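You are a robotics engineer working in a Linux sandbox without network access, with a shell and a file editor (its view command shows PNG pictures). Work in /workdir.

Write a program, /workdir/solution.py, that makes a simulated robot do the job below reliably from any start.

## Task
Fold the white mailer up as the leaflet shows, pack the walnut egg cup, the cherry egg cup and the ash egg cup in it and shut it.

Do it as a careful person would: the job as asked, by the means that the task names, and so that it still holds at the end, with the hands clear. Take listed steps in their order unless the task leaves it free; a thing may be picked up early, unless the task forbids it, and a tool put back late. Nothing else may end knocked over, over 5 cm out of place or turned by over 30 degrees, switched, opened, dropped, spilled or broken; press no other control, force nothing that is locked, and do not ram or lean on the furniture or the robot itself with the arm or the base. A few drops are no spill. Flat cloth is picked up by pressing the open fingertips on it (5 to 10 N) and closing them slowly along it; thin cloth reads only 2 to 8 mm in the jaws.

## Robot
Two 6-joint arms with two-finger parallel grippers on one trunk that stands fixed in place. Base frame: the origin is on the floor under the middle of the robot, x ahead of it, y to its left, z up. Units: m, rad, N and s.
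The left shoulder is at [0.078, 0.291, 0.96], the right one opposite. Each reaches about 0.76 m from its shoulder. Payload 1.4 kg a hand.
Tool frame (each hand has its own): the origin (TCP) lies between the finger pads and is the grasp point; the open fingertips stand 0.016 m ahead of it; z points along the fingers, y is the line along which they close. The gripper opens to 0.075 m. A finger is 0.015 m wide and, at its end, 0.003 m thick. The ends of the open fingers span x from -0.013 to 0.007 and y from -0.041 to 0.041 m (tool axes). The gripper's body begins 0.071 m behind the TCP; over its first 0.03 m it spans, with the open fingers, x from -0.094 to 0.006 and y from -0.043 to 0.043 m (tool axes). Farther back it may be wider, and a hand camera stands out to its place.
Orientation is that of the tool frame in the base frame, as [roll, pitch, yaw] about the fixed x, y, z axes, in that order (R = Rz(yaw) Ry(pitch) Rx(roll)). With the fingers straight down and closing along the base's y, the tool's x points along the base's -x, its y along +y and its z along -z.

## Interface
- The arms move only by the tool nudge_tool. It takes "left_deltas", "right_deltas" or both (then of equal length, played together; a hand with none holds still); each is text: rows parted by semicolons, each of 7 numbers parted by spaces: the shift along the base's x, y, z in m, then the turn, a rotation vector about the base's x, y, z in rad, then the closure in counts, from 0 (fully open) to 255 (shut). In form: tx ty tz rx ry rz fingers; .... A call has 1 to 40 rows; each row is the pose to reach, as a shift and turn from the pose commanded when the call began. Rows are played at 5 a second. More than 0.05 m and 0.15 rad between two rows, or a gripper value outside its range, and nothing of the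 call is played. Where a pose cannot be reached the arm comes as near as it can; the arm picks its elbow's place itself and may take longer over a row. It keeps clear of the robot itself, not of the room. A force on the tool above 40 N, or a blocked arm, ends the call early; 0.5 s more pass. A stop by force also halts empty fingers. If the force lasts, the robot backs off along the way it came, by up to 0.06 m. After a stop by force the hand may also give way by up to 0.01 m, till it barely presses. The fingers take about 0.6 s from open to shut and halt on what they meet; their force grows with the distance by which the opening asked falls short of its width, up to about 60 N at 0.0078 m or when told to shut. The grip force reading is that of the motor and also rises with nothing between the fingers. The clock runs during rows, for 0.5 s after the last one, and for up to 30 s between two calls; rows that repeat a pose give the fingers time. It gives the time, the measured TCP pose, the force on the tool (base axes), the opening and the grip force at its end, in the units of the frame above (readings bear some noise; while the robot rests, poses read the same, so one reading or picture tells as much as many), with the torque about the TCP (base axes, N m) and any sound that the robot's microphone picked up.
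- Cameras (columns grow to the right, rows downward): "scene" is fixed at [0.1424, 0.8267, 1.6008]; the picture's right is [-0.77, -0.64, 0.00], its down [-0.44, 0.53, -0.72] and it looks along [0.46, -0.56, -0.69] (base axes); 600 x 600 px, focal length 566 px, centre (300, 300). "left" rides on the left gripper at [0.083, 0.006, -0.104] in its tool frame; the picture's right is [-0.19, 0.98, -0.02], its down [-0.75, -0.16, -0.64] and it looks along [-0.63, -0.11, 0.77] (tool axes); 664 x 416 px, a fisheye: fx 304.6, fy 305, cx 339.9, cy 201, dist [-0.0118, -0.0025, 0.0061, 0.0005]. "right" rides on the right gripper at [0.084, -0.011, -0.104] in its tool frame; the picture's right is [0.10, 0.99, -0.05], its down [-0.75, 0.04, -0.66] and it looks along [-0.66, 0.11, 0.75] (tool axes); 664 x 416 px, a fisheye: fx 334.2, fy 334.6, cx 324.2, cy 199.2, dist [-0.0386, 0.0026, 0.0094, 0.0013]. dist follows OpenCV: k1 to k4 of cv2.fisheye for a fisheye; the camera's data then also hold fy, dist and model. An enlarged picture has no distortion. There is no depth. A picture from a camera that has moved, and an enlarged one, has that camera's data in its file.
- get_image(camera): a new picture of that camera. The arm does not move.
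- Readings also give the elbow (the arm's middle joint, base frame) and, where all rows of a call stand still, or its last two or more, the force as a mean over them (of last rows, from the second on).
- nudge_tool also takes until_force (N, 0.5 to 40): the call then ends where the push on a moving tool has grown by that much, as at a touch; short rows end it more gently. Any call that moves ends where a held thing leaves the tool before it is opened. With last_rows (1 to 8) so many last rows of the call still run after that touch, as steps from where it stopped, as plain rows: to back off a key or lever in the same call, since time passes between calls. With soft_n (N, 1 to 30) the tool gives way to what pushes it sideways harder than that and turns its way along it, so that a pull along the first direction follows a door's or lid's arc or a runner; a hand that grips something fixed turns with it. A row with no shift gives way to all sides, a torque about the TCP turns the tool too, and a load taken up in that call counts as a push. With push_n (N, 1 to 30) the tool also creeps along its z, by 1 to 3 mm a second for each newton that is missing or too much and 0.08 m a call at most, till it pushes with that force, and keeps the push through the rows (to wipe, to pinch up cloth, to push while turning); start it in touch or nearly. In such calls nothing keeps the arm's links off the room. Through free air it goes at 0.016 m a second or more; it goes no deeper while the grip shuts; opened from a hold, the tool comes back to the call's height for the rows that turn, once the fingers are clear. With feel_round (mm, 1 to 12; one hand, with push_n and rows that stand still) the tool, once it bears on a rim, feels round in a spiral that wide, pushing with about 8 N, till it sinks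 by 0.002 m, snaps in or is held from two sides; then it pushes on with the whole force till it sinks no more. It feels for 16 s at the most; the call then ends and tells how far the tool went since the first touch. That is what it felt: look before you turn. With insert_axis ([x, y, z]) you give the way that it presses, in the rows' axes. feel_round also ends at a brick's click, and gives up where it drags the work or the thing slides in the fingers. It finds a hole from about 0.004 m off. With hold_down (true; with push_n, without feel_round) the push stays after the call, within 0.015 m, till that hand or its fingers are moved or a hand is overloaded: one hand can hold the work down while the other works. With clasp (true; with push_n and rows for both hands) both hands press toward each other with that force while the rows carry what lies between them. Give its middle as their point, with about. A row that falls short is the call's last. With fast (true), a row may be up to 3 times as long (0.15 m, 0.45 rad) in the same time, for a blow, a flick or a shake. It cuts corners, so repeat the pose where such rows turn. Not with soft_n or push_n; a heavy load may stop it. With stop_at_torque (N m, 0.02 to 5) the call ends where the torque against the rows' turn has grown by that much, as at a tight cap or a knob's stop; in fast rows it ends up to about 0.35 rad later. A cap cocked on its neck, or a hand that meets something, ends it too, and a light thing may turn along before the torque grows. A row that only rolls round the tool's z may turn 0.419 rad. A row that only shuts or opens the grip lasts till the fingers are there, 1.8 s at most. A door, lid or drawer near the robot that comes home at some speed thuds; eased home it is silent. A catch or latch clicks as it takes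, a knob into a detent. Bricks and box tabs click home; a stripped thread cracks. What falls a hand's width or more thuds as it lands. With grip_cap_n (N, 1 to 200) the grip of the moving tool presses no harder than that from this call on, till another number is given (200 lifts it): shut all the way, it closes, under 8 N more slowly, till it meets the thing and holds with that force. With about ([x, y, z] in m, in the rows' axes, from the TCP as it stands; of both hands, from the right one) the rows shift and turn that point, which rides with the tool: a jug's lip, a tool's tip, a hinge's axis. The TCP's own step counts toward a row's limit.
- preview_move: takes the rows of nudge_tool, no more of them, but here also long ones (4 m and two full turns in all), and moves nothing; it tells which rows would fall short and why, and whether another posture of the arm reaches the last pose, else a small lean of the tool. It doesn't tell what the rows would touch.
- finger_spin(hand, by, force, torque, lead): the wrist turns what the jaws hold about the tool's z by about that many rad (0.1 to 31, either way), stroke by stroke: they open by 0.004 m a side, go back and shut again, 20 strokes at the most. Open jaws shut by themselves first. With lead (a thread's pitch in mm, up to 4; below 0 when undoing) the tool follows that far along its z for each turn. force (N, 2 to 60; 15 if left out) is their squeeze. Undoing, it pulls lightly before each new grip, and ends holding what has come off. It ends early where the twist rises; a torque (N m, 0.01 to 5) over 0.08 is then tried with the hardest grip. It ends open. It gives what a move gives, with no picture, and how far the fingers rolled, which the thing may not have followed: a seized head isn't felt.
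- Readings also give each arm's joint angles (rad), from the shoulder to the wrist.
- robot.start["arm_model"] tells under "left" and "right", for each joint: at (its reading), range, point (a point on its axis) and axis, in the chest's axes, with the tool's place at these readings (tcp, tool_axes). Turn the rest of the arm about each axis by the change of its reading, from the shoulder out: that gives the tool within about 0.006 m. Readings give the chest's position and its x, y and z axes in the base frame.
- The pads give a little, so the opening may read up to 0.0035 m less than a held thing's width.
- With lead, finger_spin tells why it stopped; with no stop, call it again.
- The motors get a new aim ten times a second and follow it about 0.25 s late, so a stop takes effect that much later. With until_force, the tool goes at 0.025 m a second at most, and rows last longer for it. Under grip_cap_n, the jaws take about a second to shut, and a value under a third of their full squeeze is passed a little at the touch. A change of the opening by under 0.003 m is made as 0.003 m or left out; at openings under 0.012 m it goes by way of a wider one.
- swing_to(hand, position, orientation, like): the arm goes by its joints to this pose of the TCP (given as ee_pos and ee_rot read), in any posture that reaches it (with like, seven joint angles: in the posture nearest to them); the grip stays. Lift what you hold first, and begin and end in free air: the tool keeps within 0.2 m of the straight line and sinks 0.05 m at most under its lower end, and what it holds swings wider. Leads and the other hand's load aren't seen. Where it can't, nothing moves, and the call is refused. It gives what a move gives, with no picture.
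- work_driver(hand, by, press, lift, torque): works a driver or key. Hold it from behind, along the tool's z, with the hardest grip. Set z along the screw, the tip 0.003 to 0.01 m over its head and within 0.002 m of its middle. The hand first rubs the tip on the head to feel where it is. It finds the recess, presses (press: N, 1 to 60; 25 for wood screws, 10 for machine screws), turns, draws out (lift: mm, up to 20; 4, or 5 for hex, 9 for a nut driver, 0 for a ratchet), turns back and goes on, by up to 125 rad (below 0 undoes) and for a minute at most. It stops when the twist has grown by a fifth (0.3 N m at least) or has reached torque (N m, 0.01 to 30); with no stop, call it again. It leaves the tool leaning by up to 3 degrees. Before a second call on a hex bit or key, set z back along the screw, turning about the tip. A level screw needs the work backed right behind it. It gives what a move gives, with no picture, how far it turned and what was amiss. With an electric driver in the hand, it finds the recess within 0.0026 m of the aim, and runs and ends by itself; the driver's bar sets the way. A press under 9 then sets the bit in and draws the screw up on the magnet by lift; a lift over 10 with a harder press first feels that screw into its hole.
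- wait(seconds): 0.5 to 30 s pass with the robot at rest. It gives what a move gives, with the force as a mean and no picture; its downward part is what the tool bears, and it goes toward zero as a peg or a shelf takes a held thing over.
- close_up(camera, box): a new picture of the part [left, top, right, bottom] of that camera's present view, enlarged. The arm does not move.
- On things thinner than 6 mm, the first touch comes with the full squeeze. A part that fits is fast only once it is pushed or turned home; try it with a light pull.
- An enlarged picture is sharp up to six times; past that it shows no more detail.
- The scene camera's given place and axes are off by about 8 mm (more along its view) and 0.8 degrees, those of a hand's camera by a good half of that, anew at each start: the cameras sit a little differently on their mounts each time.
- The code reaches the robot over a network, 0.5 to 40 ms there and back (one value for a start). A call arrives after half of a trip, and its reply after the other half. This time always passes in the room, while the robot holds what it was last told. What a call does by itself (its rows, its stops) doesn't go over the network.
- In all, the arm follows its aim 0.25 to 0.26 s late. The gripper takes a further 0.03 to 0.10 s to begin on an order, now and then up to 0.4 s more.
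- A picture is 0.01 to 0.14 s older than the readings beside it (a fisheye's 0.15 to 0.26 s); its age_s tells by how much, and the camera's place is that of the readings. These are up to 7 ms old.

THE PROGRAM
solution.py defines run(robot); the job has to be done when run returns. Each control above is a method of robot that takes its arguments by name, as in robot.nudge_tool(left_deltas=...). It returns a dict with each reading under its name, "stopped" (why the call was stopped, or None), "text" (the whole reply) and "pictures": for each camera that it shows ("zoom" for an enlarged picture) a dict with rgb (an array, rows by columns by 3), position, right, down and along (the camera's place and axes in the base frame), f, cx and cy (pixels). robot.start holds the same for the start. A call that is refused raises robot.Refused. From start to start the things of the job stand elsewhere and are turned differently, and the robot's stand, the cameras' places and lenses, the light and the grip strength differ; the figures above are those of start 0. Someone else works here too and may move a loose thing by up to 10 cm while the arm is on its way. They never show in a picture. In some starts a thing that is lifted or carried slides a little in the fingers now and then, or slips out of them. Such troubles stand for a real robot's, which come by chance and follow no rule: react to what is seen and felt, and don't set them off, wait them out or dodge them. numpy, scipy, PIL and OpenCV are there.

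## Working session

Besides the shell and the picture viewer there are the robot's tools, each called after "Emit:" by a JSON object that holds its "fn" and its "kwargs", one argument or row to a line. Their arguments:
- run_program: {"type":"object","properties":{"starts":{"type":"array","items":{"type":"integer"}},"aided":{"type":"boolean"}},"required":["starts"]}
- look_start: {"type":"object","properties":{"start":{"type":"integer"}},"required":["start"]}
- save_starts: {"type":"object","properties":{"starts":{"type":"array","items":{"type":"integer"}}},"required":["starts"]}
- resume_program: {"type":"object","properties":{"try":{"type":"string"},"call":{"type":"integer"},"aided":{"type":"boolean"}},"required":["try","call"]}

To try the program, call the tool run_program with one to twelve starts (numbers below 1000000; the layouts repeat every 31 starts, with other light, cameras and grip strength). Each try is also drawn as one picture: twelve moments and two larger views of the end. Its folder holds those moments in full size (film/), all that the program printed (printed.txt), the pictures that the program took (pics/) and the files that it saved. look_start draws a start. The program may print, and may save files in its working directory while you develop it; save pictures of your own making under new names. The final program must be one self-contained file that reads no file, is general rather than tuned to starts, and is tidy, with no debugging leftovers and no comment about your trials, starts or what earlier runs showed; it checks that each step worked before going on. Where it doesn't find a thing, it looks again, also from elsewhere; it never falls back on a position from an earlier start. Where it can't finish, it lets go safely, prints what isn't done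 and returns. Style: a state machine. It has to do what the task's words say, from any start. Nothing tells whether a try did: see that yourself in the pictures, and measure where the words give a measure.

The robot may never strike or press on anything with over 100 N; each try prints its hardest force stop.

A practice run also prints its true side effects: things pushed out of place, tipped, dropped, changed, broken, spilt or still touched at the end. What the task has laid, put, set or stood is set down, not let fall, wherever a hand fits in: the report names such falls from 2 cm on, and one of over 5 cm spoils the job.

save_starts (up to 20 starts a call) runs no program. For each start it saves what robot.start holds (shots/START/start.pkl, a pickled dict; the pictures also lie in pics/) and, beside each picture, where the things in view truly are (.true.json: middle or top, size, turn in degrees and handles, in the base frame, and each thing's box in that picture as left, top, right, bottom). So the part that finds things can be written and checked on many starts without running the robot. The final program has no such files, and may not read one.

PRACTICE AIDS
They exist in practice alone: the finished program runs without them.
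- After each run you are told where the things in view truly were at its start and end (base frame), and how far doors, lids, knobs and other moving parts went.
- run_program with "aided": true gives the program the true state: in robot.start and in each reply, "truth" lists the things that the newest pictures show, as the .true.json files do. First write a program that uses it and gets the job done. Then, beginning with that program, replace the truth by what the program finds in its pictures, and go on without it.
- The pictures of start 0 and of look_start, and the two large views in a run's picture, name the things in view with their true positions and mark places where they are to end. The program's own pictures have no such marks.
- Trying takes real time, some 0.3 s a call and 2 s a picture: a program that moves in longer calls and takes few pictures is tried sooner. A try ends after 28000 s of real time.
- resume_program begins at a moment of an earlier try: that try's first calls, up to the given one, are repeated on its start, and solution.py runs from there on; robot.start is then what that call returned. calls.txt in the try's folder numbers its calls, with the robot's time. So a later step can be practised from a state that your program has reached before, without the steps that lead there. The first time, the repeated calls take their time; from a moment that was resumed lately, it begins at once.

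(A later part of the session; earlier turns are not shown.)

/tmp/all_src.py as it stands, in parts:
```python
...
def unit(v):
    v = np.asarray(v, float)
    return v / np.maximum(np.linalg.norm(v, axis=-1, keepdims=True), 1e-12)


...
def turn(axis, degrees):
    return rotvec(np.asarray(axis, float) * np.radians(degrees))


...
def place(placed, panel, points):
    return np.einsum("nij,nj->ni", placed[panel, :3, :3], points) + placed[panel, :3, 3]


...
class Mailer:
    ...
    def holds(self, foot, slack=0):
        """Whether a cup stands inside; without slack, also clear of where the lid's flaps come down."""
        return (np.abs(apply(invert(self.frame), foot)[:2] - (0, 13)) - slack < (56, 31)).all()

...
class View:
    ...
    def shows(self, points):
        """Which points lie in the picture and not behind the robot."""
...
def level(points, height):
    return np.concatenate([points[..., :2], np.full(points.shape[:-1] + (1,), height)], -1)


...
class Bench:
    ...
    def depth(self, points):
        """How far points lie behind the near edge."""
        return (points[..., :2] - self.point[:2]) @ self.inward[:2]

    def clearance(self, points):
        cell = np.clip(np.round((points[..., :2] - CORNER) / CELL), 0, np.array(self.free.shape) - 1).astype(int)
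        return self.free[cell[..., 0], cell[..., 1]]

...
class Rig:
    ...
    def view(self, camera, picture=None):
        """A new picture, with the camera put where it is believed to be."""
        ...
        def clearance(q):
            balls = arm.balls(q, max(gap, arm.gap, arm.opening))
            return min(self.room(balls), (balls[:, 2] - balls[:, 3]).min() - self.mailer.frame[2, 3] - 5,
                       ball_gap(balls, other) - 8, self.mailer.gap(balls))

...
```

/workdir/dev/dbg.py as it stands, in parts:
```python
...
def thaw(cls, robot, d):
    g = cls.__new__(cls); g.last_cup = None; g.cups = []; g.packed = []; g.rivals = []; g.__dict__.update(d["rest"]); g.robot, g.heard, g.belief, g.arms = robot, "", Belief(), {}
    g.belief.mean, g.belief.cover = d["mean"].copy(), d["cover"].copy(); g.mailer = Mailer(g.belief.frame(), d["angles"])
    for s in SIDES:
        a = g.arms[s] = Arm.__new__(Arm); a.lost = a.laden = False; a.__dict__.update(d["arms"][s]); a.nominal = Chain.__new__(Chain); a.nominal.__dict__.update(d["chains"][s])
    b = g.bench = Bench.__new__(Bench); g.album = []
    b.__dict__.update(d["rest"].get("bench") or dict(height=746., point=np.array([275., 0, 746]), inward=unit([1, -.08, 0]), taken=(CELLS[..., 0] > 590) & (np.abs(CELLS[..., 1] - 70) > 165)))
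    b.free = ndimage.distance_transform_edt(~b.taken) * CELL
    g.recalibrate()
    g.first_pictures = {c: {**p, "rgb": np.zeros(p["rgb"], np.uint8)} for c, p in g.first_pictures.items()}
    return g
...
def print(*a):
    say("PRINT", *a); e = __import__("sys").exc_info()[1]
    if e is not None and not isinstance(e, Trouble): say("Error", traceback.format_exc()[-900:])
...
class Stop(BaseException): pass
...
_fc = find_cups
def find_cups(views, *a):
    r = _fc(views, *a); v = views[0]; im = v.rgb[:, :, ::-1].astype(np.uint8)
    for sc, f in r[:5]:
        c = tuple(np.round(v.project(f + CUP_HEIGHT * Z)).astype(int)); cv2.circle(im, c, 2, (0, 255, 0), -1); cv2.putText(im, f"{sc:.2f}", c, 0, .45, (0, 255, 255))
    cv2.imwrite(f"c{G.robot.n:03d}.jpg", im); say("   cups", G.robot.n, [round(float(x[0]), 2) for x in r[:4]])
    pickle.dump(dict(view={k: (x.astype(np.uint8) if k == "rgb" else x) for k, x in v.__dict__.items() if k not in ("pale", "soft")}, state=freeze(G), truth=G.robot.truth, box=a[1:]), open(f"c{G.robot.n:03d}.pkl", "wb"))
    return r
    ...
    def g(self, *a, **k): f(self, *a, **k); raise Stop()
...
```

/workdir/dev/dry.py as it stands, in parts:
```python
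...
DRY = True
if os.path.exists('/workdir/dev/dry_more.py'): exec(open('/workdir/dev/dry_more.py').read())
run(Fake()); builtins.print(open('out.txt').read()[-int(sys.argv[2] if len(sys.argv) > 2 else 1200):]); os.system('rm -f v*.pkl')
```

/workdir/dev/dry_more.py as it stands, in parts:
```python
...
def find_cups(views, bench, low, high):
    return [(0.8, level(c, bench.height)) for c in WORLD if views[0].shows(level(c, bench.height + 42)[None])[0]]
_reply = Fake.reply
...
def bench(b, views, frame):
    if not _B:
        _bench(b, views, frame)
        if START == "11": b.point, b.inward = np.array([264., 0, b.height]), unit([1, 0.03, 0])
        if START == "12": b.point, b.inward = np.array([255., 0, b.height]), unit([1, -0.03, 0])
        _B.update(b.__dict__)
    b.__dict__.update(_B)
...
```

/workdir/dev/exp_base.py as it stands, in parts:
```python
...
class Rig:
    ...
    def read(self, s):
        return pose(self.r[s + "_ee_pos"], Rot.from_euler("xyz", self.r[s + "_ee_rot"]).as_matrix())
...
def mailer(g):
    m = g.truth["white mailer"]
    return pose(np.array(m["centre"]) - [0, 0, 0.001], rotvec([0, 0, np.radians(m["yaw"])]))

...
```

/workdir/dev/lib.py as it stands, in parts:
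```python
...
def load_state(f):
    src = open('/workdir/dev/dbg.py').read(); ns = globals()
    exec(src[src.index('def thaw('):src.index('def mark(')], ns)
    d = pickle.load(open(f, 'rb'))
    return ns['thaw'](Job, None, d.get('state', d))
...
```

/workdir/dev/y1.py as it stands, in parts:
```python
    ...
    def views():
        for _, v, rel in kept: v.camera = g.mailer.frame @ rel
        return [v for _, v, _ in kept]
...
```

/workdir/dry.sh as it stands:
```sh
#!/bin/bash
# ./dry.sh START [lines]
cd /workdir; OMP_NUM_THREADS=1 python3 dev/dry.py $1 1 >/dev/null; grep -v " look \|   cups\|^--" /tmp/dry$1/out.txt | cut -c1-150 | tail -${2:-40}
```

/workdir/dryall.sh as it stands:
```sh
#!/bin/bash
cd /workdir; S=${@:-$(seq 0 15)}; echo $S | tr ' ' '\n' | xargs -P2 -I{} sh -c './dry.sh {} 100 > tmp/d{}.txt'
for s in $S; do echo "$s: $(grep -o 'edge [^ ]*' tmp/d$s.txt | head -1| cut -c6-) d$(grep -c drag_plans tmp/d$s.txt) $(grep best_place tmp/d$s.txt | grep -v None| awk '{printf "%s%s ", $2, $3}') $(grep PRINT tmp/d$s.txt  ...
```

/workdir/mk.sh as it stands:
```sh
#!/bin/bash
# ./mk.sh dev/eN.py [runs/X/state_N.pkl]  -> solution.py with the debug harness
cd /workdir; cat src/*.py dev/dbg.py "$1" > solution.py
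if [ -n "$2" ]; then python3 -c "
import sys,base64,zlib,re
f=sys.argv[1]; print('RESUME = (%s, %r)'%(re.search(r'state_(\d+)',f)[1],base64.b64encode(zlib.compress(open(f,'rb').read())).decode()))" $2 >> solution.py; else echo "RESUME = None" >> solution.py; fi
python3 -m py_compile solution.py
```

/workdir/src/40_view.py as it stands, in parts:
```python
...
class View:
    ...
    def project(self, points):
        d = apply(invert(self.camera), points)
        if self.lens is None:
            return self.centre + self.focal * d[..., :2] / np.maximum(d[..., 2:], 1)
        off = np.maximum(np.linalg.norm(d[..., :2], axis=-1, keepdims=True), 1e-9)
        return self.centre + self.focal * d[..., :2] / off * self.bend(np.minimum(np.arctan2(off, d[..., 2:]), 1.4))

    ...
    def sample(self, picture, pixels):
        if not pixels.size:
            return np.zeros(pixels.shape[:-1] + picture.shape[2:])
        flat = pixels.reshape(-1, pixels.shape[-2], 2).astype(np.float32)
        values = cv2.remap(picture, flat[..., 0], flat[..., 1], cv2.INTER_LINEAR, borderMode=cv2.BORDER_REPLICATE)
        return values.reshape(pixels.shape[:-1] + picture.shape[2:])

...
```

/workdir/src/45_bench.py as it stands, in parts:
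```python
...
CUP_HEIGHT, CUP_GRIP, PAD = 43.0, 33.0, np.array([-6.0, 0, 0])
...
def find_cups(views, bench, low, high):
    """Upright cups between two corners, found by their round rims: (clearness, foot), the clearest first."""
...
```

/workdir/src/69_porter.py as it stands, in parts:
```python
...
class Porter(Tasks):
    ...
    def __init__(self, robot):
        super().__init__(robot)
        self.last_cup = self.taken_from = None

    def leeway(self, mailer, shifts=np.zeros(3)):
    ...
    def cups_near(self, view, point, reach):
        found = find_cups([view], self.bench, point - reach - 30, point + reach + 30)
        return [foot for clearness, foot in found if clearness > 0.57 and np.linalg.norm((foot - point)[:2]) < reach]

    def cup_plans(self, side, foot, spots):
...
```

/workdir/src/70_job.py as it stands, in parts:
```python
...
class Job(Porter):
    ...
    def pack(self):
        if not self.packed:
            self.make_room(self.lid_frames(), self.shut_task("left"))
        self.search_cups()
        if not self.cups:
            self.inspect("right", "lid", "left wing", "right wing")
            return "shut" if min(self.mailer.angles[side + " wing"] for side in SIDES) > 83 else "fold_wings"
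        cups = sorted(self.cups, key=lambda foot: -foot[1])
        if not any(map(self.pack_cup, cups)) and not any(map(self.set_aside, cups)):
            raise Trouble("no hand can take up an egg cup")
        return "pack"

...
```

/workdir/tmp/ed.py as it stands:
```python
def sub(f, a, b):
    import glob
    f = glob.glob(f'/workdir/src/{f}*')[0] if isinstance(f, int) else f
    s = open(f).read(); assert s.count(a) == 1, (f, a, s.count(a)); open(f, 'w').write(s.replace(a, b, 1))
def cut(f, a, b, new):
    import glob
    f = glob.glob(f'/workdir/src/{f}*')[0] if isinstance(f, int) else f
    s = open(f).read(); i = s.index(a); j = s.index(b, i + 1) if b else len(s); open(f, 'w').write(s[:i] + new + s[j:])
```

```bash
cd /workdir && python3 - <<'EOF'
exec(open('tmp/ed.py').read())
s=open('src/45_bench.py').read().rstrip('\n')
s+='''


def cup_shade(view, foot):
    """How light a cup's wood is against the table around it: walnut is the darkest, ash the lightest."""
    ring = np.array([turn(Z, angle) @ X for angle in range(0, 360, 15)])
    wood, table = (np.median(view.sample(view.soft, view.project(points)), 0) + 1
                   for points in (foot + CUP_HEIGHT * Z + 14 * ring, foot + 70 * ring))
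    return np.prod((wood / table)[:2])


'''
open('src/45_bench.py','w').write(s)
sub(69, '''        self.last_cup = self.taken_from = None
''', '''        self.last_cup, self.taken_from, self.shades = None, None, []
''')
sub(69, '''        found = find_cups([view], self.bench, point - reach - 30, point + reach + 30)
        return [foot for clearness, foot in found if clearness > 0.57 and np.linalg.norm((foot - point)[:2]) < reach]
''', '''        feet = [foot for clearness, foot in find_cups([view], self.bench, point - reach - 30, point + reach + 30)
                if clearness > 0.57 and np.linalg.norm((foot - point)[:2]) < reach]
        self.shades += [(foot, cup_shade(view, foot)) for foot in feet]
        return feet

    def shade(self, foot):
        """The shade of the cup that was last seen at a place."""
        return min(self.shades[::-1], key=lambda seen: max(np.linalg.norm(seen[0] - foot), 25))[1]
''')
sub(70, "cups = sorted(self.cups, key=lambda foot: -foot[1])", "cups = sorted(self.cups, key=lambda foot: (not self.mailer.holds(foot, 20), self.shade(foot)))")
sub('dev/dbg.py', "g.last_cup = None;", "g.last_cup = None; g.shades = [(np.zeros(3), 0)];")
EOF
grep -n "find_cups" src/*.py; sed -n 60,300p src/40_view.py
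```

```text
src/45_bench.py:98:def find_cups(views, bench, low, high):
src/69_porter.py:167:        feet = [foot for clearness, foot in find_cups([view], self.bench, point - reach - 30, point + reach + 30)
        if self.camera[2, 3] > PLATFORM[1]:
            share = np.maximum(PLATFORM[1] - points[..., 2], 0) / np.maximum(-sight[..., 2], 1)
            inside &= (points[..., 0] - share * sight[..., 0] > PLATFORM[0]) | (points[..., 1] - share * sight[..., 1] > 550)
        along = unit(sight) @ balls.T
        hidden = ((balls ** 2).sum(1) - along ** 2 < self.balls[:, 3] ** 2) & (along > 0)
        return inside & ~(hidden & (along < np.linalg.norm(sight, axis=-1)[..., None] + 5)).any(-1)


def find_fingertip(view, point):
    """The pixel of a dark fingertip's end, near where point should show against something pale; or None."""
    x, y = np.round(view.project(point)).astype(int) - 36
    patch = cv2.resize(view.pale[y:y + 80, x:x + 72], None, fx=4, fy=4, interpolation=cv2.INTER_CUBIC)
    dark, pale = np.percentile(patch, [2, 70])
    parts, count = ndimage.label(ndimage.binary_opening(patch < (dark + pale) / 2, iterations=3))
    sizes = [(parts == k).sum() * (parts[-4] == k).any() for k in range(1, count + 1)]
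    if pale < 1.6 * dark or not any(sizes):
        return None
    rows, columns = np.nonzero(parts == 1 + np.argmax(sizes))
    end = np.array([columns[rows < rows.min() + 4].mean() + 0.5, rows.min()])
    return end / 4 - 0.5 + (x, y) if rows.min() > 8 else None


class Outline:
    """The mailer's edges that a view should show as a step in colour or shade."""

    def __init__(self, view, mailer, chosen=None):
        placed, eye = mailer.placements(), view.camera[:3, 3]
        index = np.flatnonzero(np.ones(len(EDGE_PANEL)) if chosen is None else chosen[EDGE_PANEL])
        panel = EDGE_PANEL[index]
        turns = placed[panel, :3, :3]
        point = place(placed, panel, EDGE_POINT[index])
        out, normal = np.einsum("nij,nj->ni", turns, EDGE_OUT[index]), turns[:, :, 2]
        along = np.cross(normal, out)
        sight, far = unit(point - eye), np.linalg.norm(point - eye, axis=1)
        facing = -(sight * normal).sum(1)
        aside = unit(np.cross(sight, along))
        aside *= np.sign((aside * out).sum(1))[:, None]
        within = cast(placed, eye, unit(point - 1.2 * aside - eye)).min(0)
        beyond = cast(placed, eye, unit(point + 2 * aside - eye))
        face, next_face = normal * np.sign(facing)[:, None], placed[beyond.argmin(0), :3, 2]
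        next_face *= -np.sign((sight * next_face).sum(1))[:, None]
        free, shaded = np.isinf(beyond.min(0)), (face * next_face).sum(1) < 0.8
        overlap = EDGE_CUT[index] & (shaded | ((sight * out).sum(1) < -0.25)) & (beyond.min(0) > far - 3)
        ridge = ~EDGE_CUT[index] & shaded & ((next_face * out).sum(1) > 0)
        keep = (np.abs(facing) > 0.12) & (np.abs(within - far) < 2 + 1.3 / np.maximum(np.abs(facing), 0.12))
        keep &= free | overlap | ridge
        keep[keep] = view.shows(point[keep])
        self.index, self.panel, self.free, self.aside = index[keep], panel[keep], free[keep], aside[keep]
        self.facing = np.abs(facing[keep])
        rim = np.where(EDGE_CUT[index, None], face, np.where(free[:, None], aside, face + out))
        self.point = (point + rim * CARD / 2)[keep]
        self.pixel = view.project(self.point)
        self.slope = np.stack([view.project(self.point + 0.1 * a) - self.pixel for a in np.eye(3)], -1) * 10
        run = unit(np.einsum("nij,nj->ni", self.slope, along[keep]))
        across = run[:, ::-1] * (1, -1)
        self.across = across * np.sign((across * np.einsum("nij,nj->ni", self.slope, aside[keep])).sum(1))[:, None]
        self.view = view

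    def drops(self, reach):
        """How steeply the picture changes across each edge, from -reach to reach pixels off it."""
        offsets = np.arange(-reach - 4, reach + 2)
        line = self.view.sample(self.view.soft, self.pixel[:, None] + offsets[:, None] * self.across[:, None])
        drop = (line[:, 3:-2] - line[:, 5:]) / (ndimage.maximum_filter1d(line, 9, axis=1)[:, 4:-1] + 25)
        darker, browner = drop @ [0, 0.3, 0.7], drop @ [-1, 0, 1]
        return np.maximum(darker, -0.6 * darker) + self.free[:, None] * np.clip(1.5 * browner, -0.05, 1)

    def measure(self, reach):
        """For each edge, the distance to the likeliest step in the picture, and that step's clearness (0 to 1)."""
        drop = self.drops(reach + 1)
        offsets = np.arange(-reach, reach + 1)
        peak = (drop[:, 1:-1] >= drop[:, :-2]) & (drop[:, 1:-1] >= drop[:, 2:])
        best = np.argmax(np.minimum(drop[:, 1:-1], 0.25) * peak * np.exp(-(offsets / reach) ** 2), 1)
        a, b, c = (drop[np.arange(len(best)), best + k] for k in range(3))
        fine = np.clip((a - c) / np.minimum(2 * (a - 2 * b + c), -1e-6), -0.5, 0.5)
        return offsets[best] + fine, np.clip((b - 0.03) / 0.06, 0, 1) * peak[np.arange(len(best)), best]

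    def found(self, slack=1.5):
        """How surely each edge is there (0 to 1)."""
        off, clear = self.measure(int(2 * slack))
        return clear * np.exp(-(off / slack) ** 2 / 2)

    def evidence(self, slack=1.5):
        return float((self.found(slack) - np.where(self.free, 0.45, 0.3)).sum())


class Fit:
    """Fits a camera's correction (a twist about pivot) and the crease angles to the edges in one view."""

    def __init__(self, view, mailer, pivot, spread, doubt):
        self.view, self.mailer, self.pivot, self.spread = view, mailer, pivot, spread
        self.first_camera = view.camera
        self.first_angles = np.array(list(mailer.angles.values()))
        self.doubt = doubt
        self.step = np.zeros(6)
        self.cover = np.diag(np.r_[np.zeros(6), np.radians(list(doubt.values())) ** 2])
        self.cover[:6, :6] = spread
        self.prior = np.linalg.inv(self.cover)

    def set_step(self, step):
        self.step = step
        self.view.camera = twist(self.pivot, step) @ self.first_camera

    def jacobian(self, edges):
        """How far the correction and each crease move the edges across the picture."""
        pull = np.einsum("ni,nij->nj", edges.across, edges.slope)
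        columns = [-pull, -np.cross(edges.point - self.pivot, pull)]
        for name, placed in zip(NAMES[1:], self.mailer.placements()[1:]):
            arm = np.cross(edges.point - apply(placed, PANELS[name].at), pull)
            columns.append(arm @ placed[:3, :3] @ PANELS[name].axis * CARRIED[name][edges.panel])
        return np.column_stack(columns)

    def refine(self, reaches, chosen=None):
        for reach in reaches:
            edges = Outline(self.view, self.mailer, chosen)
            off, clear = edges.measure(reach)
            jacobian = self.jacobian(edges)
            state = np.r_[self.step, np.radians(list(self.mailer.angles.values()) - self.first_angles)]
            change = np.zeros(len(state))
            for k in range(5):
                scale = max(0.9, reach / (1.5 + k))
                weight = clear / (1 + ((off - jacobian @ change) / scale) ** 2) ** 2 / (2 * scale ** 2)
                self.cover = np.linalg.inv(jacobian.T @ (jacobian * weight[:, None]) + self.prior)
                change = self.cover @ (jacobian.T @ (weight * off) - self.prior @ state)
            state += change
            self.set_step(state[:6])
            self.mailer = self.mailer.folded(dict(zip(NAMES[1:], self.first_angles + np.degrees(state[6:]))))

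    def guesses(self, chosen):
        """Camera corrections, drawn from the prior, under which the card's outline encloses something pale."""
        edges = Outline(self.view, self.mailer, chosen)
        pick = np.flatnonzero(edges.free)[::max(1, edges.free.sum() // 70)]
        if len(pick) < 10:
            return []
        probes = np.vstack([edges.point[pick] + s * edges.aside[pick] for s in (-9, 9)]) - self.pivot
        smooth = cv2.GaussianBlur(np.log(self.view.rgb + 40) @ np.float32([-1, 0, 1.5]), (0, 0), 3)
        random, root = np.random.default_rng(0), np.linalg.cholesky(self.spread)

        def best(draws, count):
            steps = draws @ root.T
            points = (probes - steps[:, None, :3]) @ Rotation.from_rotvec(steps[:, 3:]).as_matrix() + self.pivot
            pale = self.view.sample(smooth, self.view.project(points))
            score = np.clip(pale[:, :len(pick)] - pale[:, len(pick):], -0.3, 0.3).mean(1)
            return draws[np.argsort(0.002 * (draws ** 2).sum(1) - score)[:count]]

        draws = best(random.normal(size=(3000, 6)), 40)
        for width, count in ((0.4, 30), (0.2, 20), (0.1, 4)):
            draws = best(np.repeat(draws, 30, 0) + width * random.normal(size=(30 * len(draws), 6)), count)
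        return list(draws @ root.T)

    def find_camera(self, chosen):
        mailer, results = self.mailer, []

        def attempt(step):
            self.mailer = mailer
            self.set_step(step)
            self.refine((18, 12, 7, 4, 3), chosen)
            edges = Outline(self.view, self.mailer, chosen)
            results.append((edges.evidence() - self.step @ self.prior[:6, :6] @ self.step / 2, self.step, self.mailer))
            return edges.evidence() > max(35, 0.4 * len(edges.index))

        if not attempt(np.zeros(6)):
            self.mailer = mailer
            self.set_step(np.zeros(6))
            any(attempt(step) for step in self.guesses(chosen))
        _, step, self.mailer = max(results, key=lambda result: result[0])
        self.set_step(step)

    def scan(self, name, chosen, width):
        """The likeliest angle of one crease within width of the expected one, and how much better it fits."""
        middle, doubt = self.first_angles[NAMES.index(name) - 1], self.doubt[name]

        def score(angle):
            found = Outline(self.view, self.mailer.folded({name: angle}), chosen).found(2)
            return (found - 0.25).sum() - 2.5 * np.log1p(((angle - middle) / doubt) ** 2 / 2)

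        angles = np.arange(max(middle - width, -70 if name.endswith(("lid", "ear")) else -10), min(middle + width, 140),
                           1.0 if name in ("back", "lid") else 2.0)
        best, angle = max((score(a), a) for a in [middle, *angles])
        return angle, best - score(self.mailer.angles[name])

    def repair(self):
        """Looks farther for panels whose edges are missing."""
        before = self.judge(), self.mailer, self.step, self.cover
        for number, name in enumerate(NAMES[1:], 6):
            chosen = CARRIED[name] & ~(CARRIED["lid"] & (name == "back"))
            edges = Outline(self.view, self.mailer, chosen)
            missing = (edges.found() < 0.5).sum()
            if missing > 4 + 0.15 * len(edges.index) and not name.endswith("top") and self.doubt[name] > LOCKED:
                angle, gain = self.scan(name, chosen, 32)
                if gain > 3:
                    surprise = np.radians(angle - self.first_angles[number - 6])
                    self.prior[number, number] = 1 / (1 / self.prior[number, number] + surprise ** 2)
                    self.mailer = self.mailer.folded({name: angle})
        self.refine((5, 3, 3))
        if self.judge() < before[0]:
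            _, self.mailer, step, self.cover = before
            self.set_step(step)

    def retract(self):
        """An open or surprising angle stands only if the cut edges beyond its crease are found."""
        for number, name in enumerate(NAMES[1:], 6):
            first, doubt = self.first_angles[number - 6], self.doubt[name]
            if doubt > 6 or abs(self.mailer.angles[name] - first) > 9:
                edges = Outline(self.view, self.mailer, CARRIED[name])
                found = edges.found()[EDGE_CUT[edges.index]]
                if found.sum() < 3 + 0.4 * len(found):
                    self.mailer = self.mailer.folded({name: first})
                    self.cover[number, number] = np.radians(doubt) ** 2

    def judge(self):
        edges = Outline(self.view, self.mailer)
        self.found, self.evidence = edges.found(), edges.evidence()
        return self.evidence

    def solve(self):
        open_creases = [name for name in NAMES[1:] if self.doubt[name] > 6]

        def settled():
            return ~np.any([np.zeros(len(NAMES), bool)] + [CARRIED[name] for name in open_creases], 0)

        self.find_camera(settled())
        while open_creases:
            name = open_creases.pop(0)
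            self.mailer = self.mailer.folded({name: self.scan(name, settled() | CARRIED[name], 2.5 * self.doubt[name])[0]})
            self.refine((5, 3), settled())
        self.repair()
        self.retract()
        return self.judge() > max(20, 0.26 * len(self.found))
```

```bash
cd /workdir && cat src/10_geom.py src/30_mailer.py
```

```text
import contextlib
import copy
import functools
import itertools
import re
from collections import Counter, namedtuple

import cv2
import numpy as np
from scipy import ndimage, signal
from scipy.optimize import least_squares
from scipy.spatial.transform import Rotation

# ---------------------------------------------------------------- geometry

X, Y, Z = np.eye(3)
SIDES = ("left", "right")
OTHER = {"left": "right", "right": "left"}
SIGN = {"left": -1, "right": 1}


def unit(v):
    v = np.asarray(v, float)
    return v / np.maximum(np.linalg.norm(v, axis=-1, keepdims=True), 1e-12)


def rotvec(v):
    angle = np.sqrt(v[0] ** 2 + v[1] ** 2 + v[2] ** 2)
    if angle < 1e-12:
        return np.eye(3)
    x, y, z = np.asarray(v) / angle
    k = np.array([[0, -z, y], [z, 0, -x], [-y, x, 0]])
    return np.eye(3) + np.sin(angle) * k + (1 - np.cos(angle)) * k @ k


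def turn(axis, degrees):
    return rotvec(np.asarray(axis, float) * np.radians(degrees))


def logrot(r):
    v = np.array([r[2, 1] - r[1, 2], r[0, 2] - r[2, 0], r[1, 0] - r[0, 1]]) / 2
    sine, cosine = np.sqrt(v @ v), (r[0, 0] + r[1, 1] + r[2, 2] - 1) / 2
    if cosine < -0.95:
        return Rotation.from_matrix(r).as_rotvec()
    return v * np.arctan2(sine, cosine) / sine if sine > 1e-12 else v


def pose(p=(0, 0, 0), r=np.eye(3)):
    t = np.eye(4)
    t[:3, :3], t[:3, 3] = r, p
    return t


def invert(t):
    return pose(-t[:3, 3] @ t[:3, :3], t[:3, :3].T)


def apply(t, points):
    return np.asarray(points, float) @ t[:3, :3].T + t[:3, 3]


def about(point, r):
    return pose(point - r @ point, r)


def twist(point, step):
    return shifted(about(point, rotvec(step[3:])), step[:3])


def lever(r, centre, point):
    """How a twist about centre, given in the axes r, moves a frame at point."""
    return np.block([[r, np.cross(r.T, point - centre).T], [np.zeros((3, 3)), r]])


def difference(a, b):
    """Shift and rotation vector that lead from pose b to pose a."""
    return np.r_[a[:3, 3] - b[:3, 3], logrot(a[:3, :3] @ b[:3, :3].T)]


def moved(t, step):
    return pose(t[:3, 3] + step[:3], rotvec(step[3:]) @ t[:3, :3])


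def shifted(t, shift):
    return pose(t[:3, 3] + shift, t[:3, :3])


def axes(z, x):
    """Tool axes with the fingers along z and the camera on the side of x."""
    z = unit(z)
    y = unit(np.cross(z, x))
    return np.column_stack([np.cross(y, z), y, z])


# ---------------------------------------------------------------- the mailer's cut
# Mailer frame: origin on the table under the floor's middle, x to the right, y toward the lid, z up.

CARD = 1.5
HALF_WIDTH, HALF_DEPTH, WALL = 90.7, 58.6, 53.5


def arc(centre, radius, start, end):
    return [(centre[0] + radius * np.cos(a), centre[1] + radius * np.sin(a))
            for a in np.radians(np.linspace(start, end, 5))]


def mirrored(half):
    return half + [(-x, y) for x, y in half[::-1]]


class Panel:
    """A stiff piece of the blank, hinged on its parent at a crease through `at`; `out` points away from it."""

    def __init__(self, parent, at, out, outline):
        self.parent = parent
        self.at, self.out = np.array([*at, CARD / 2]), np.array([*out, 0.0])
        self.axis = np.cross(self.out, Z)
        self.outline = np.array(outline, float)


def cut_panels():
    w, d, top = HALF_WIDTH, HALF_DEPTH, HALF_DEPTH + WALL
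    notch = arc((0, -112.6), 10.8, 0, 80)
    panels = {
        "floor": Panel(None, (0, 0), (1, 0), mirrored([(w, -d), (w, d)])),
        "front": Panel("floor", (0, -d), (0, -1), mirrored([(88.4, -d), (88.4, -112.6)] + notch)),
        "back": Panel("floor", (0, d), (0, 1), mirrored([(88.4, d), (88.4, top)])),
        "lid": Panel("back", (0, top), (0, 1), mirrored([(82.4, top), (82.4, 225.8)])),
        "tuck": Panel("lid", (0, 225.8), (0, 1), mirrored([(79, 225.8)] + arc((57, 253), 22, 0, 90))),
    }
    ear = np.array([(88.4, 60.7), (139, 60.7), (143, 64.7), (143, 94.8), (118, 108.6), (88.4, 111)])
    inner = [(149.5, 56.2), (202.3, 53.3), (202.3, -53.3), (149.5, -56.2)]
    wing = [(82.4, 114), (92.5, 116.5), (103.6, 124.2), (110.4, 131.7), (128.6, 162.3), (128.6, 206), (82.4, 222)]
    for side, s in SIGN.items():
        for name, parent, at, outline in (
                ("front ear", "front", (88.4, -85), ear * (1, -1)),
                ("back ear", "back", (88.4, 85), ear),
                ("outer", "floor", (w, 0), [(w, -59), (144.9, -59), (144.9, 59), (w, 59)]),
                ("top", side + " outer", (144.9, 0), [(144.9, -56), (149.5, -56), (149.5, 56), (144.9, 56)]),
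                ("inner", side + " top", (149.5, 0), inner),
                ("wing", "lid", (82.4, 170), wing)):
            panels[f"{side} {name}"] = Panel(parent, (s * at[0], at[1]), (s, 0), np.array(outline) * (s, 1))
    return panels


PANELS = cut_panels()
NAMES = list(PANELS)
SLOTS = [np.array([(84.5, 18.5), (88, 18.5), (88, 43.2), (84.5, 43.2)]) * (a, b) for a in (-1, 1) for b in (-1, 1)]
MAP_SCALE, MAP_ORIGIN, MAP_SIZE = 4, np.array([220, 130]), 1760


def panel_map():
    """The flat blank as a picture of panel numbers (-1: no card)."""
    picture = np.full((MAP_SIZE, MAP_SIZE), -1, np.int16)
    for number, outline in [*enumerate(p.outline for p in PANELS.values()), *((-1, slot) for slot in SLOTS)]:
        cv2.fillPoly(picture, [np.round((outline + MAP_ORIGIN) * MAP_SCALE).astype(np.int32)], number)
    return picture


PANEL_MAP = panel_map()
PANEL_DISTANCE = np.array([ndimage.distance_transform_edt(PANEL_MAP[::MAP_SCALE, ::MAP_SCALE] != number)
                           for number in range(len(NAMES))], np.float32)
BLANK_DISTANCE = PANEL_DISTANCE.min(0)


def panel_at(points):
    cell = np.clip((points[..., :2] + MAP_ORIGIN) * MAP_SCALE + 0.5, 0, MAP_SIZE - 1).astype(int)
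    return PANEL_MAP[cell[..., 1], cell[..., 0]]


def edge_samples():
    """Points along all outlines: panel number, place, outward normal, and whether the card is cut there."""
    rows = []
    for number, outline in [*enumerate(p.outline for p in PANELS.values()), *((0, slot) for slot in SLOTS)]:
        for a, b in zip(outline, np.roll(outline, -1, 0)):
            count = int(np.linalg.norm(b - a) / 3.4)
            out = unit([b[1] - a[1], a[0] - b[0]])
            out *= -1 if panel_at((a + b) / 2 + 0.7 * out) == number else 1
            rows += [(number, *(a + (b - a) * (k + 0.5) / count), CARD / 2, *out, 0) for k in range(count)]
    rows = np.array(rows)
    return rows[:, 0].astype(int), rows[:, 1:4], rows[:, 4:], panel_at(rows[:, 1:4] + 0.7 * rows[:, 4:]) < 0


EDGE_PANEL, EDGE_POINT, EDGE_OUT, EDGE_CUT = edge_samples()


def carried_by(hinge):
    """Which panels move with a crease."""
    def hangs(name):
        return name is not None and (name == hinge or hangs(PANELS[name].parent))
    return np.array([hangs(name) for name in NAMES])


CARRIED = {name: carried_by(name) for name in NAMES}


def place(placed, panel, points):
    return np.einsum("nij,nj->ni", placed[panel, :3, :3], points) + placed[panel, :3, 3]


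def side_wall(side, outer=90.0, top=88.0, inner=92.0):
    return {side + " outer": outer, side + " top": top, side + " inner": inner}


class Mailer:
    """Where the mailer lies and how far each crease is folded (degrees)."""

    def __init__(self, frame, angles=None):
        self.frame, self.placed = frame, None
        self.angles = dict.fromkeys(NAMES[1:], 0.0) | (angles or {})

    def folded(self, angles):
        return Mailer(self.frame, self.angles | angles)

    def rolled(self, side, degrees):
        """The mailer with one side lifted off the table."""
        return Mailer(self.frame @ about(-100.0 * SIGN[side] * X, turn(Y, -SIGN[side] * degrees)), self.angles)

    def yaw(self):
        return np.degrees(np.arctan2(self.frame[1, 0], self.frame[0, 0]))

    def placements(self):
        """For each panel, the transform from the flat blank into the base frame."""
        if self.placed is None:
            placed = {"floor": self.frame}
            for name in NAMES[1:]:
                panel = PANELS[name]
                placed[name] = placed[panel.parent] @ about(panel.at, turn(panel.axis, self.angles[name]))
            self.placed = np.array(list(placed.values()))
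        return self.placed

    def placement(self, name):
        return self.placements()[NAMES.index(name)]

    def gap(self, balls, touching=()):
        """How far balls stay from the card; the fingers may meet the floor and the panels named."""
        placed = self.placements()
        local = (balls[:, :3] - placed[:, None, :3, 3]) @ placed[:, :3, :3]
        cell = np.clip(local[..., :2] + MAP_ORIGIN, 0, len(PANEL_DISTANCE[0]) - 1)
        column, row = np.round(cell).astype(int).transpose(2, 0, 1)
        beside = PANEL_DISTANCE[np.arange(len(NAMES))[:, None], row, column] + np.abs(local[..., :2] + MAP_ORIGIN - cell).max(-1)
        allowed = np.array([name in touching or self.lies(name) for name in NAMES])[:, None] & (balls[:, 3] < FINGER)
        return float(np.where(allowed, 999, np.hypot(beside, local[..., 2]) - balls[:, 3] - 1).min())

    def holds(self, foot, slack=0):
        """Whether a cup stands inside; without slack, also clear of where the lid's flaps come down."""
        return (np.abs(apply(invert(self.frame), foot)[:2] - (0, 13)) - slack < (56, 31)).all()

    def lies(self, name):
        return name == "floor" or self.angles[name] < 8 and self.lies(PANELS[name].parent)


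def cast(placed, eye, rays):
    """Distance along each ray to each panel (inf where it misses)."""
    turns, origins = placed[:, :3, :3], placed[:, :3, 3]
    start = np.einsum("pij,pi->pj", turns, eye - origins)[:, None]
    way = rays @ turns
    reach = (CARD / 2 - start[..., 2]) / np.where(np.abs(way[..., 2]) < 1e-6, 1e-6, way[..., 2])
    hit = panel_at(start + reach[..., None] * way) == np.arange(len(placed))[:, None]
    return np.where(hit & (reach > 0), reach, np.inf)
```

```bash
cd /workdir && python3 - <<'EOF'
exec(open('tmp/ed.py').read())
cut(45, "def find_cups(", "def cup_shade(", '''def find_cups(view, bench, low, high):
    """Upright cups between two corners, found by their round rims: (clearness, foot), the clearest first."""
    cell = 1.25
    points = level(np.mgrid[low[0]:high[0]:cell, low[1]:high[1]:cell].transpose(1, 2, 0), bench.height + CUP_HEIGHT)
    coarse = points[::4, ::4]
    shown = view.shows(coarse) & (unit(view.camera[:3, 3] - coarse)[..., 2] > 0.45)
    shown = cv2.resize(shown.astype(np.float32), points.shape[1::-1])
    rgb = np.log(view.sample(view.soft, view.project(points)) + 15)
    dx, dy = (ndimage.gaussian_filter(rgb, (0.8, 0.8, 0), order) for order in ((1, 0, 0), (0, 1, 0)))
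    grain = ((dx + 1j * dy) ** 2).sum(2)
    grain *= shown / (abs(grain) + 0.003)
    offset = cell * (np.arange(-19, 20)[:, None] + 1j * np.arange(-19, 20))
    rings = [np.exp(-((abs(offset) - radius) / 2.2) ** 4) for radius in (17, 18.5, 20)]
    scores = [signal.fftconvolve(grain, ring * np.exp(-2j * np.angle(offset)) / ring.sum(), "same").real for ring in rings]
    seen = np.clip(2.5 * cv2.blur(shown, (33, 33)) - 1.25, 0, 1)
    score = cv2.GaussianBlur(seen * np.max(scores, 0), (0, 0), 1) * (bench.depth(points) > 0) * (bench.clearance(points) > 0)
    peaks = np.argwhere((score == ndimage.maximum_filter(score, 45)) & (score > 0.15))
    return sorted(((score[i, j], points[i, j] - CUP_HEIGHT * Z) for i, j in peaks), key=lambda cup: -cup[0])


''')
sub(69, "find_cups([view],", "find_cups(view,")
sub('dev/dbg.py', "def find_cups(views, *a):\n    r = _fc(views, *a); v = views[0];", "def find_cups(v, *a):\n    r = _fc(v, *a);")
sub('dev/dry_more.py', "def find_cups(views,", "def find_cups(view,")
sub('dev/dry_more.py', "views[0].shows", "view.shows")
EOF
./mk.sh dev/full.py && timeout 570 ./dryall.sh 0 1 3 5 7 11 12 13 16 17 18 20 2>&1; cat src/*.py > /tmp/plain.py; python3 -m pyflakes /tmp/plain.py 2>&1 | head; awk 'length>130' /tmp/plain.py | cut -c1-170
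```

```text
0: 386,4.2 d1 11(461,170,-86) 13(428,170,-110) 12(483,40,-90) 8(482,0,-62)    418
1: 330,0.3 d1 11(417,245,-90) 13(364,170,-110) 12(430,40,-90) 8(455,0,-62)    426
3: 328,7.4 d0 13(342,170,-110) 12(424,40,-90) 8(455,0,-62)    416
5: 268,5.8 d1 4(342,230,-84) 6(290,130,-110) 12(365,40,-90) 8(394,0,-62)    434
7: 284,4.5 d1 11(361,140,-86) 13(329,130,-110) 12(381,40,-90) 8(409,0,-62)    436
11: 264,1.7 d0 13(319,10,-110) 12(363,40,-90)    412
12: 255,-1.7 d1 5(349,200,-92) 13(315,170,-110) 12(356,40,-90) 4(401,40,-62)    435
13: 266,-4.5 d1 9(359,65,-94) 13(325,50,-110) 12(369,40,-90) 8(411,0,-62)    438
16: 264,-5.1 d1 11(364,125,-95) 10(331,130,-110) 12(368,40,-90) 8(390,0,-62)    435
17: 388,6.0 d1 11(453,230,-84) 13(406,170,-110) 12(485,40,-90) 8(485,0,-62)    422
18: 256,-5.4 d0 5(320,90,-110) 12(361,40,-90)    417
20: 309,4.7 d1 11(388,110,-85) 13(357,90,-110) 12(406,40,-90) 5(390,40,-90) 8(434,0,-62)    430
python3.13: No module named pyflakes
        ways = [Way(shifted(tool, Z * 60), pace=25), Way(shifted(tool, Z * 8), pace=15), Way(tool, pace=4), Way(tool, 0, -6.5 * Z)]
        options = [(s * 50, s * toward, tilt * toward, lean, 118) for lean in (14, 11, 9) for toward in (1, -1) for tilt in (15, 30)]
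                                 np.linspace(self.mailer.angles[name] - 20 - min(self.doubt[name], 10), 155, 7), attitude(side, *first), attitude(side, *last))
    DRAG_SPOTS = [(0, 20), (0, 85), (0, -72), (0, 170), (0, 248)] + mirrored([(103, 185), (176, 0), (118, 0), (112, 82), (112, -72)])
                  for plan in self.plans(side, functools.partial(self.dragging, side, frames), [(spot, 15), (spot, 30), (spot, 42)])
        self.move(side, Way(tool), Way(tool, gap), Way(tool, gap), Way(tool @ pose(-20 * Z), gap), Way(shifted(tool, 70 * Z), gap),
        return sorted(self.work_frames(), key=lambda frame: (-round(Mailer(frame).yaw()), frame[0, 3] > 487, abs(frame[1, 3] + 10)))
```

```bash
cd /workdir && awk 'length>120' /tmp/plain.py | wc -l; python3 - <<'EOF'
import ast,re,collections
s=open('/tmp/plain.py').read(); t=ast.parse(s)
words=collections.Counter(re.findall(r'[A-Za-z_]\w*',s))
for n in ast.walk(t):
    if isinstance(n,(ast.FunctionDef,ast.ClassDef)) and words[n.name]<2: print('def',n.name)
    if isinstance(n,ast.Name) and isinstance(n.ctx,ast.Store) and words[n.id]<2: print('name',n.id)
loads=collections.Counter(n.attr for n in ast.walk(t) if isinstance(n,ast.Attribute) and isinstance(n.ctx,ast.Load))
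print({n.attr for n in ast.walk(t) if isinstance(n,ast.Attribute) and isinstance(n.ctx,ast.Store) and not loads[n.attr]})
for f in ast.walk(t):
    if isinstance(f,ast.FunctionDef):
        L={n.id for n in ast.walk(f) if isinstance(n,ast.Name) and isinstance(n.ctx,ast.Load)}
        S={n.id for n in ast.walk(f) if isinstance(n,ast.Name) and isinstance(n.ctx,ast.Store)}|{a.arg for a in f.args.args}
        if S-L-{'_','self'}: print(f.name,S-L-{'_','self'})
EOF
grep -n '.\{121,\}' src/*.py | cut -d/ -f2-
```

```text
52
def __getitem__
set()
worth {'q'}
worth {'q'}
20_chain.py:95:        lift = np.arctan2(reach @ radial, reach[2]) - np.arccos(min((upper ** 2 + far ** 2 - lower ** 2) / (2 * upper * far), 1))
20_chain.py:99:        return np.array([sign * np.arctan2(radial[1], radial[0]), lift, elbow, pitch, np.arccos(sign * fingers @ across),
30_mailer.py:147:        beside = PANEL_DISTANCE[np.arange(len(NAMES))[:, None], row, column] + np.abs(local[..., :2] + MAP_ORIGIN - cell).max(-1)
40_view.py:62:            inside &= (points[..., 0] - share * sight[..., 0] > PLATFORM[0]) | (points[..., 1] - share * sight[..., 1] > 550)
40_view.py:283:            self.mailer = self.mailer.folded({name: self.scan(name, settled() | CARRIED[name], 2.5 * self.doubt[name])[0]})
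45_bench.py:77:            score = (steps[np.clip(rows, 0, len(xs) - 1), np.arange(len(ys))] * (rows > 2) * (rows < len(xs) - 25)).sum(1)
45_bench.py:92:        """How far balls stay from the things on the table, which are taken to be tall and to lean back like the stands."""
45_bench.py:111:    scores = [signal.fftconvolve(grain, ring * np.exp(-2j * np.angle(offset)) / ring.sum(), "same").real for ring in rings]
45_bench.py:113:    score = cv2.GaussianBlur(seen * np.max(scores, 0), (0, 0), 1) * (bench.depth(points) > 0) * (bench.clearance(points) > 0)
50_rig.py:101:        return np.vstack([balls, CUP_BALLS + [*apply(self.chain.forward(q)[0], PAD) - CUP_GRIP * Z, 0]]) if self.laden else balls
50_rig.py:131:            step = difference(self.nominal.forward(np.clip(q + load + self.drag + self.sag, *self.chain.limits.T))[0], last)
50_rig.py:156:        """Plays rows for one or both arms; tells whether they all ran. Card that slides out of the jaws doesn't end them."""
50_rig.py:281:        return self.robot.close_up(camera="scene", box=[int(v) for v in (*(centre - half), *(centre + half))])["pictures"]["zoom"]
60_hands.py:69:            margin = min(margin, self.room(balls) - 4, self.mailer.gap(balls) if q is first else mailer.gap(balls, touching))
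60_hands.py:132:        arm, names = self.arms[side], [name for name in set(names).union(*self.rivals) if not name.endswith(("top", "inner"))]
60_hands.py:138:            jacobian = fit.jacobian(edges) * (np.where(edges.free, 0.6, 0.3) * np.minimum(edges.facing / 0.45, 1) ** 3)[:, None]
60_hands.py:144:            self.doubt.update({name: max(self.doubt[name], min(4 * attempt, 9)) for name in NAMES[1:] if self.loose(name)})
60_hands.py:186:        self.expect({name: min(a, 90) for name, a in keys[-1].mailer.angles.items() if a != self.mailer.angles[name]}, 3)
60_hands.py:193:            outs = [shifted(tool, share * reach * unit(up * Z - tool[:3, 2])) for share in (1, 0.6) for up in (0, 0.7, 3)]
60_hands.py:234:        """One hand takes hold, the other goes to its start; gives its keys. It will let go by gap and draw back by reach."""
65_moves.py:19:        ways = [Way(shifted(tool, Z * 60), pace=25), Way(shifted(tool, Z * 8), pace=15), Way(tool, pace=4), Way(tool, 0, -6.5 * Z)]
65_moves.py:21:            ways.append(Way(shifted(ways[-1].pose, 1.15 * step), 0, 3.6 * step / max(np.linalg.norm(step), 4) - 6.5 * Z))
65_moves.py:32:        ways = [Way(tools[0] @ pose(-45 * Z), 36, pace=15), Way(tools[0], 36), Way(tools[0], 14)] + [Way(t) for t in tools]
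65_moves.py:54:        return [key(0, 0, 0, [0, -10, 40], 15), key(0, 0, -2.5, [0, -10, 0]), key(0, 5, -2.5), key(15, 4.5), key(30, 3.5),
65_moves.py:87:        """The fingers scoop up a side flap; one keeps the outer wall upright while the other rolls the inner wall in."""
65_moves.py:113:        ways = [Way(shifted(tool, 45 * Z)), Way(shifted(tool, 6 * Z))] + [Way(tool, force=-force * Z, pace=3) for force in (4, 9)]
65_moves.py:118:        states = [self.mailer.folded({"lid": lid, name: max(flap, min(self.mailer.angles[name], 60))}) for lid, flap in path]
65_moves.py:132:        """The jaws astride the tuck flap's crease, one fingertip on a spot of the lid or the flap. Each row has the lid's
65_moves.py:143:        """A fingertip, leaning forward so that it bites, folds the tuck flap in; the other one swings behind the lid."""
65_moves.py:168:        return [Key(Way(shifted(tool, up * Z), gap, pace=pace), self.mailer, ()) for up, pace in ((70, 15), (30, 10), (0, 6))]
68_tasks.py:3:    TRAY_HOLDS = [("front", {"front": 94}, (x, -95), heading, -1, 7) for x, heading in ((45, 135), (35, 145), (45, 125))]
68_tasks.py:20:        options = [(s * 50, s * toward, tilt * toward, lean, 118) for lean in (14, 11, 9) for toward in (1, -1) for tilt in (15, 30)]
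68_tasks.py:39:        return [task._replace(brace=self.clamping, holds=pinches, roll=12, during=slice(7)), task._replace(during=slice(6, None))]
68_tasks.py:46:                                 np.linspace(self.mailer.angles[name] - 20 - min(self.doubt[name], 10), 155, 7), attitude(side, *first), attitude(side, *last))
68_tasks.py:49:                   "back": [((25, 52, 118), (75, 40, 95)), ((25, 52, 118), (55, 36, 95)), ((15, 42, 100), (40, 33, 95))]}
68_tasks.py:70:        return Task(side, functools.partial(self.seating, side), [(lean, tilt) for lean in (52, 45) for tilt in (15, 25, 5)])
68_tasks.py:74:        return Task(side, functools.partial(self.twisting, side, side + " wing", path, (106, 188)), [(225,), (210,), (240,)],
68_tasks.py:87:        return Task(side, functools.partial(self.twisting, side, "tuck", path, (25, 252)), [(225,), (240,), (255,)], *hold)
68_tasks.py:99:            return [key._replace(touching=NAMES) for key in keys + [keys[-1]._replace(way=keys[-1].way._replace(force=-7 * Z))]]
69_porter.py:5:    DRAG_SPOTS = [(0, 20), (0, 85), (0, -72), (0, 170), (0, 248)] + mirrored([(103, 185), (176, 0), (118, 0), (112, 82), (112, -72)])
69_porter.py:82:                  for plan in self.plans(side, functools.partial(self.dragging, side, frames), [(spot, 15), (spot, 30), (spot, 42)])
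69_porter.py:89:            if len(team) == 1 or apart(team) > 220 and all(ball_gap(a, b) > 20 for a, b in zip(team[0].swept, team[1].swept)):
69_porter.py:94:        """Slides the flat blank through as many of the frames as the hands can; one alone can't turn it. Gives a hand used."""
69_porter.py:137:        unseen = np.exp(-np.abs(cells[:, 1] - likely) / 200 - self.bench.depth(cells) / 400) * (self.bench.clearance(cells) > 10)
69_porter.py:182:            for take in self.plans(side, self.gripping, [(foot, roll, lean, gap) for gap in (OPEN, 54) for roll in rolls]):
69_porter.py:183:                for put in self.plans(side, self.gripping, [(spot, roll, lean, 56) for spot in spots for roll in rolls]):
69_porter.py:191:        """Carries a cup, lifted by so much, to one of the spots and sees that it stands there; tells whether a hand can."""
69_porter.py:263:        self.move(side, Way(tool), Way(tool, gap), Way(tool, gap), Way(tool @ pose(-20 * Z), gap), Way(shifted(tool, 70 * Z), gap),
70_job.py:64:        return sorted(self.work_frames(), key=lambda frame: (-round(Mailer(frame).yaw()), frame[0, 3] > 487, abs(frame[1, 3] + 10)))
70_job.py:105:            around = view.project(apply(arm.chain.forward(q)[0], tips))[:, None] + np.mgrid[-50:51:20, -50:51:20].reshape(2, -1).T
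70_job.py:356:            self.make_room(self.lid_frames(), self.cup_task("left" if foot[1] > 200 else "right", spot), enough=self.TIGHT)
70_job.py:419:            return 2 * view.shows(apply(self.mailer.frame, top * [1.4, 1.5, 1])).mean() - abs(rise[2] - 0.8) - 0.2 * rise[1]
```

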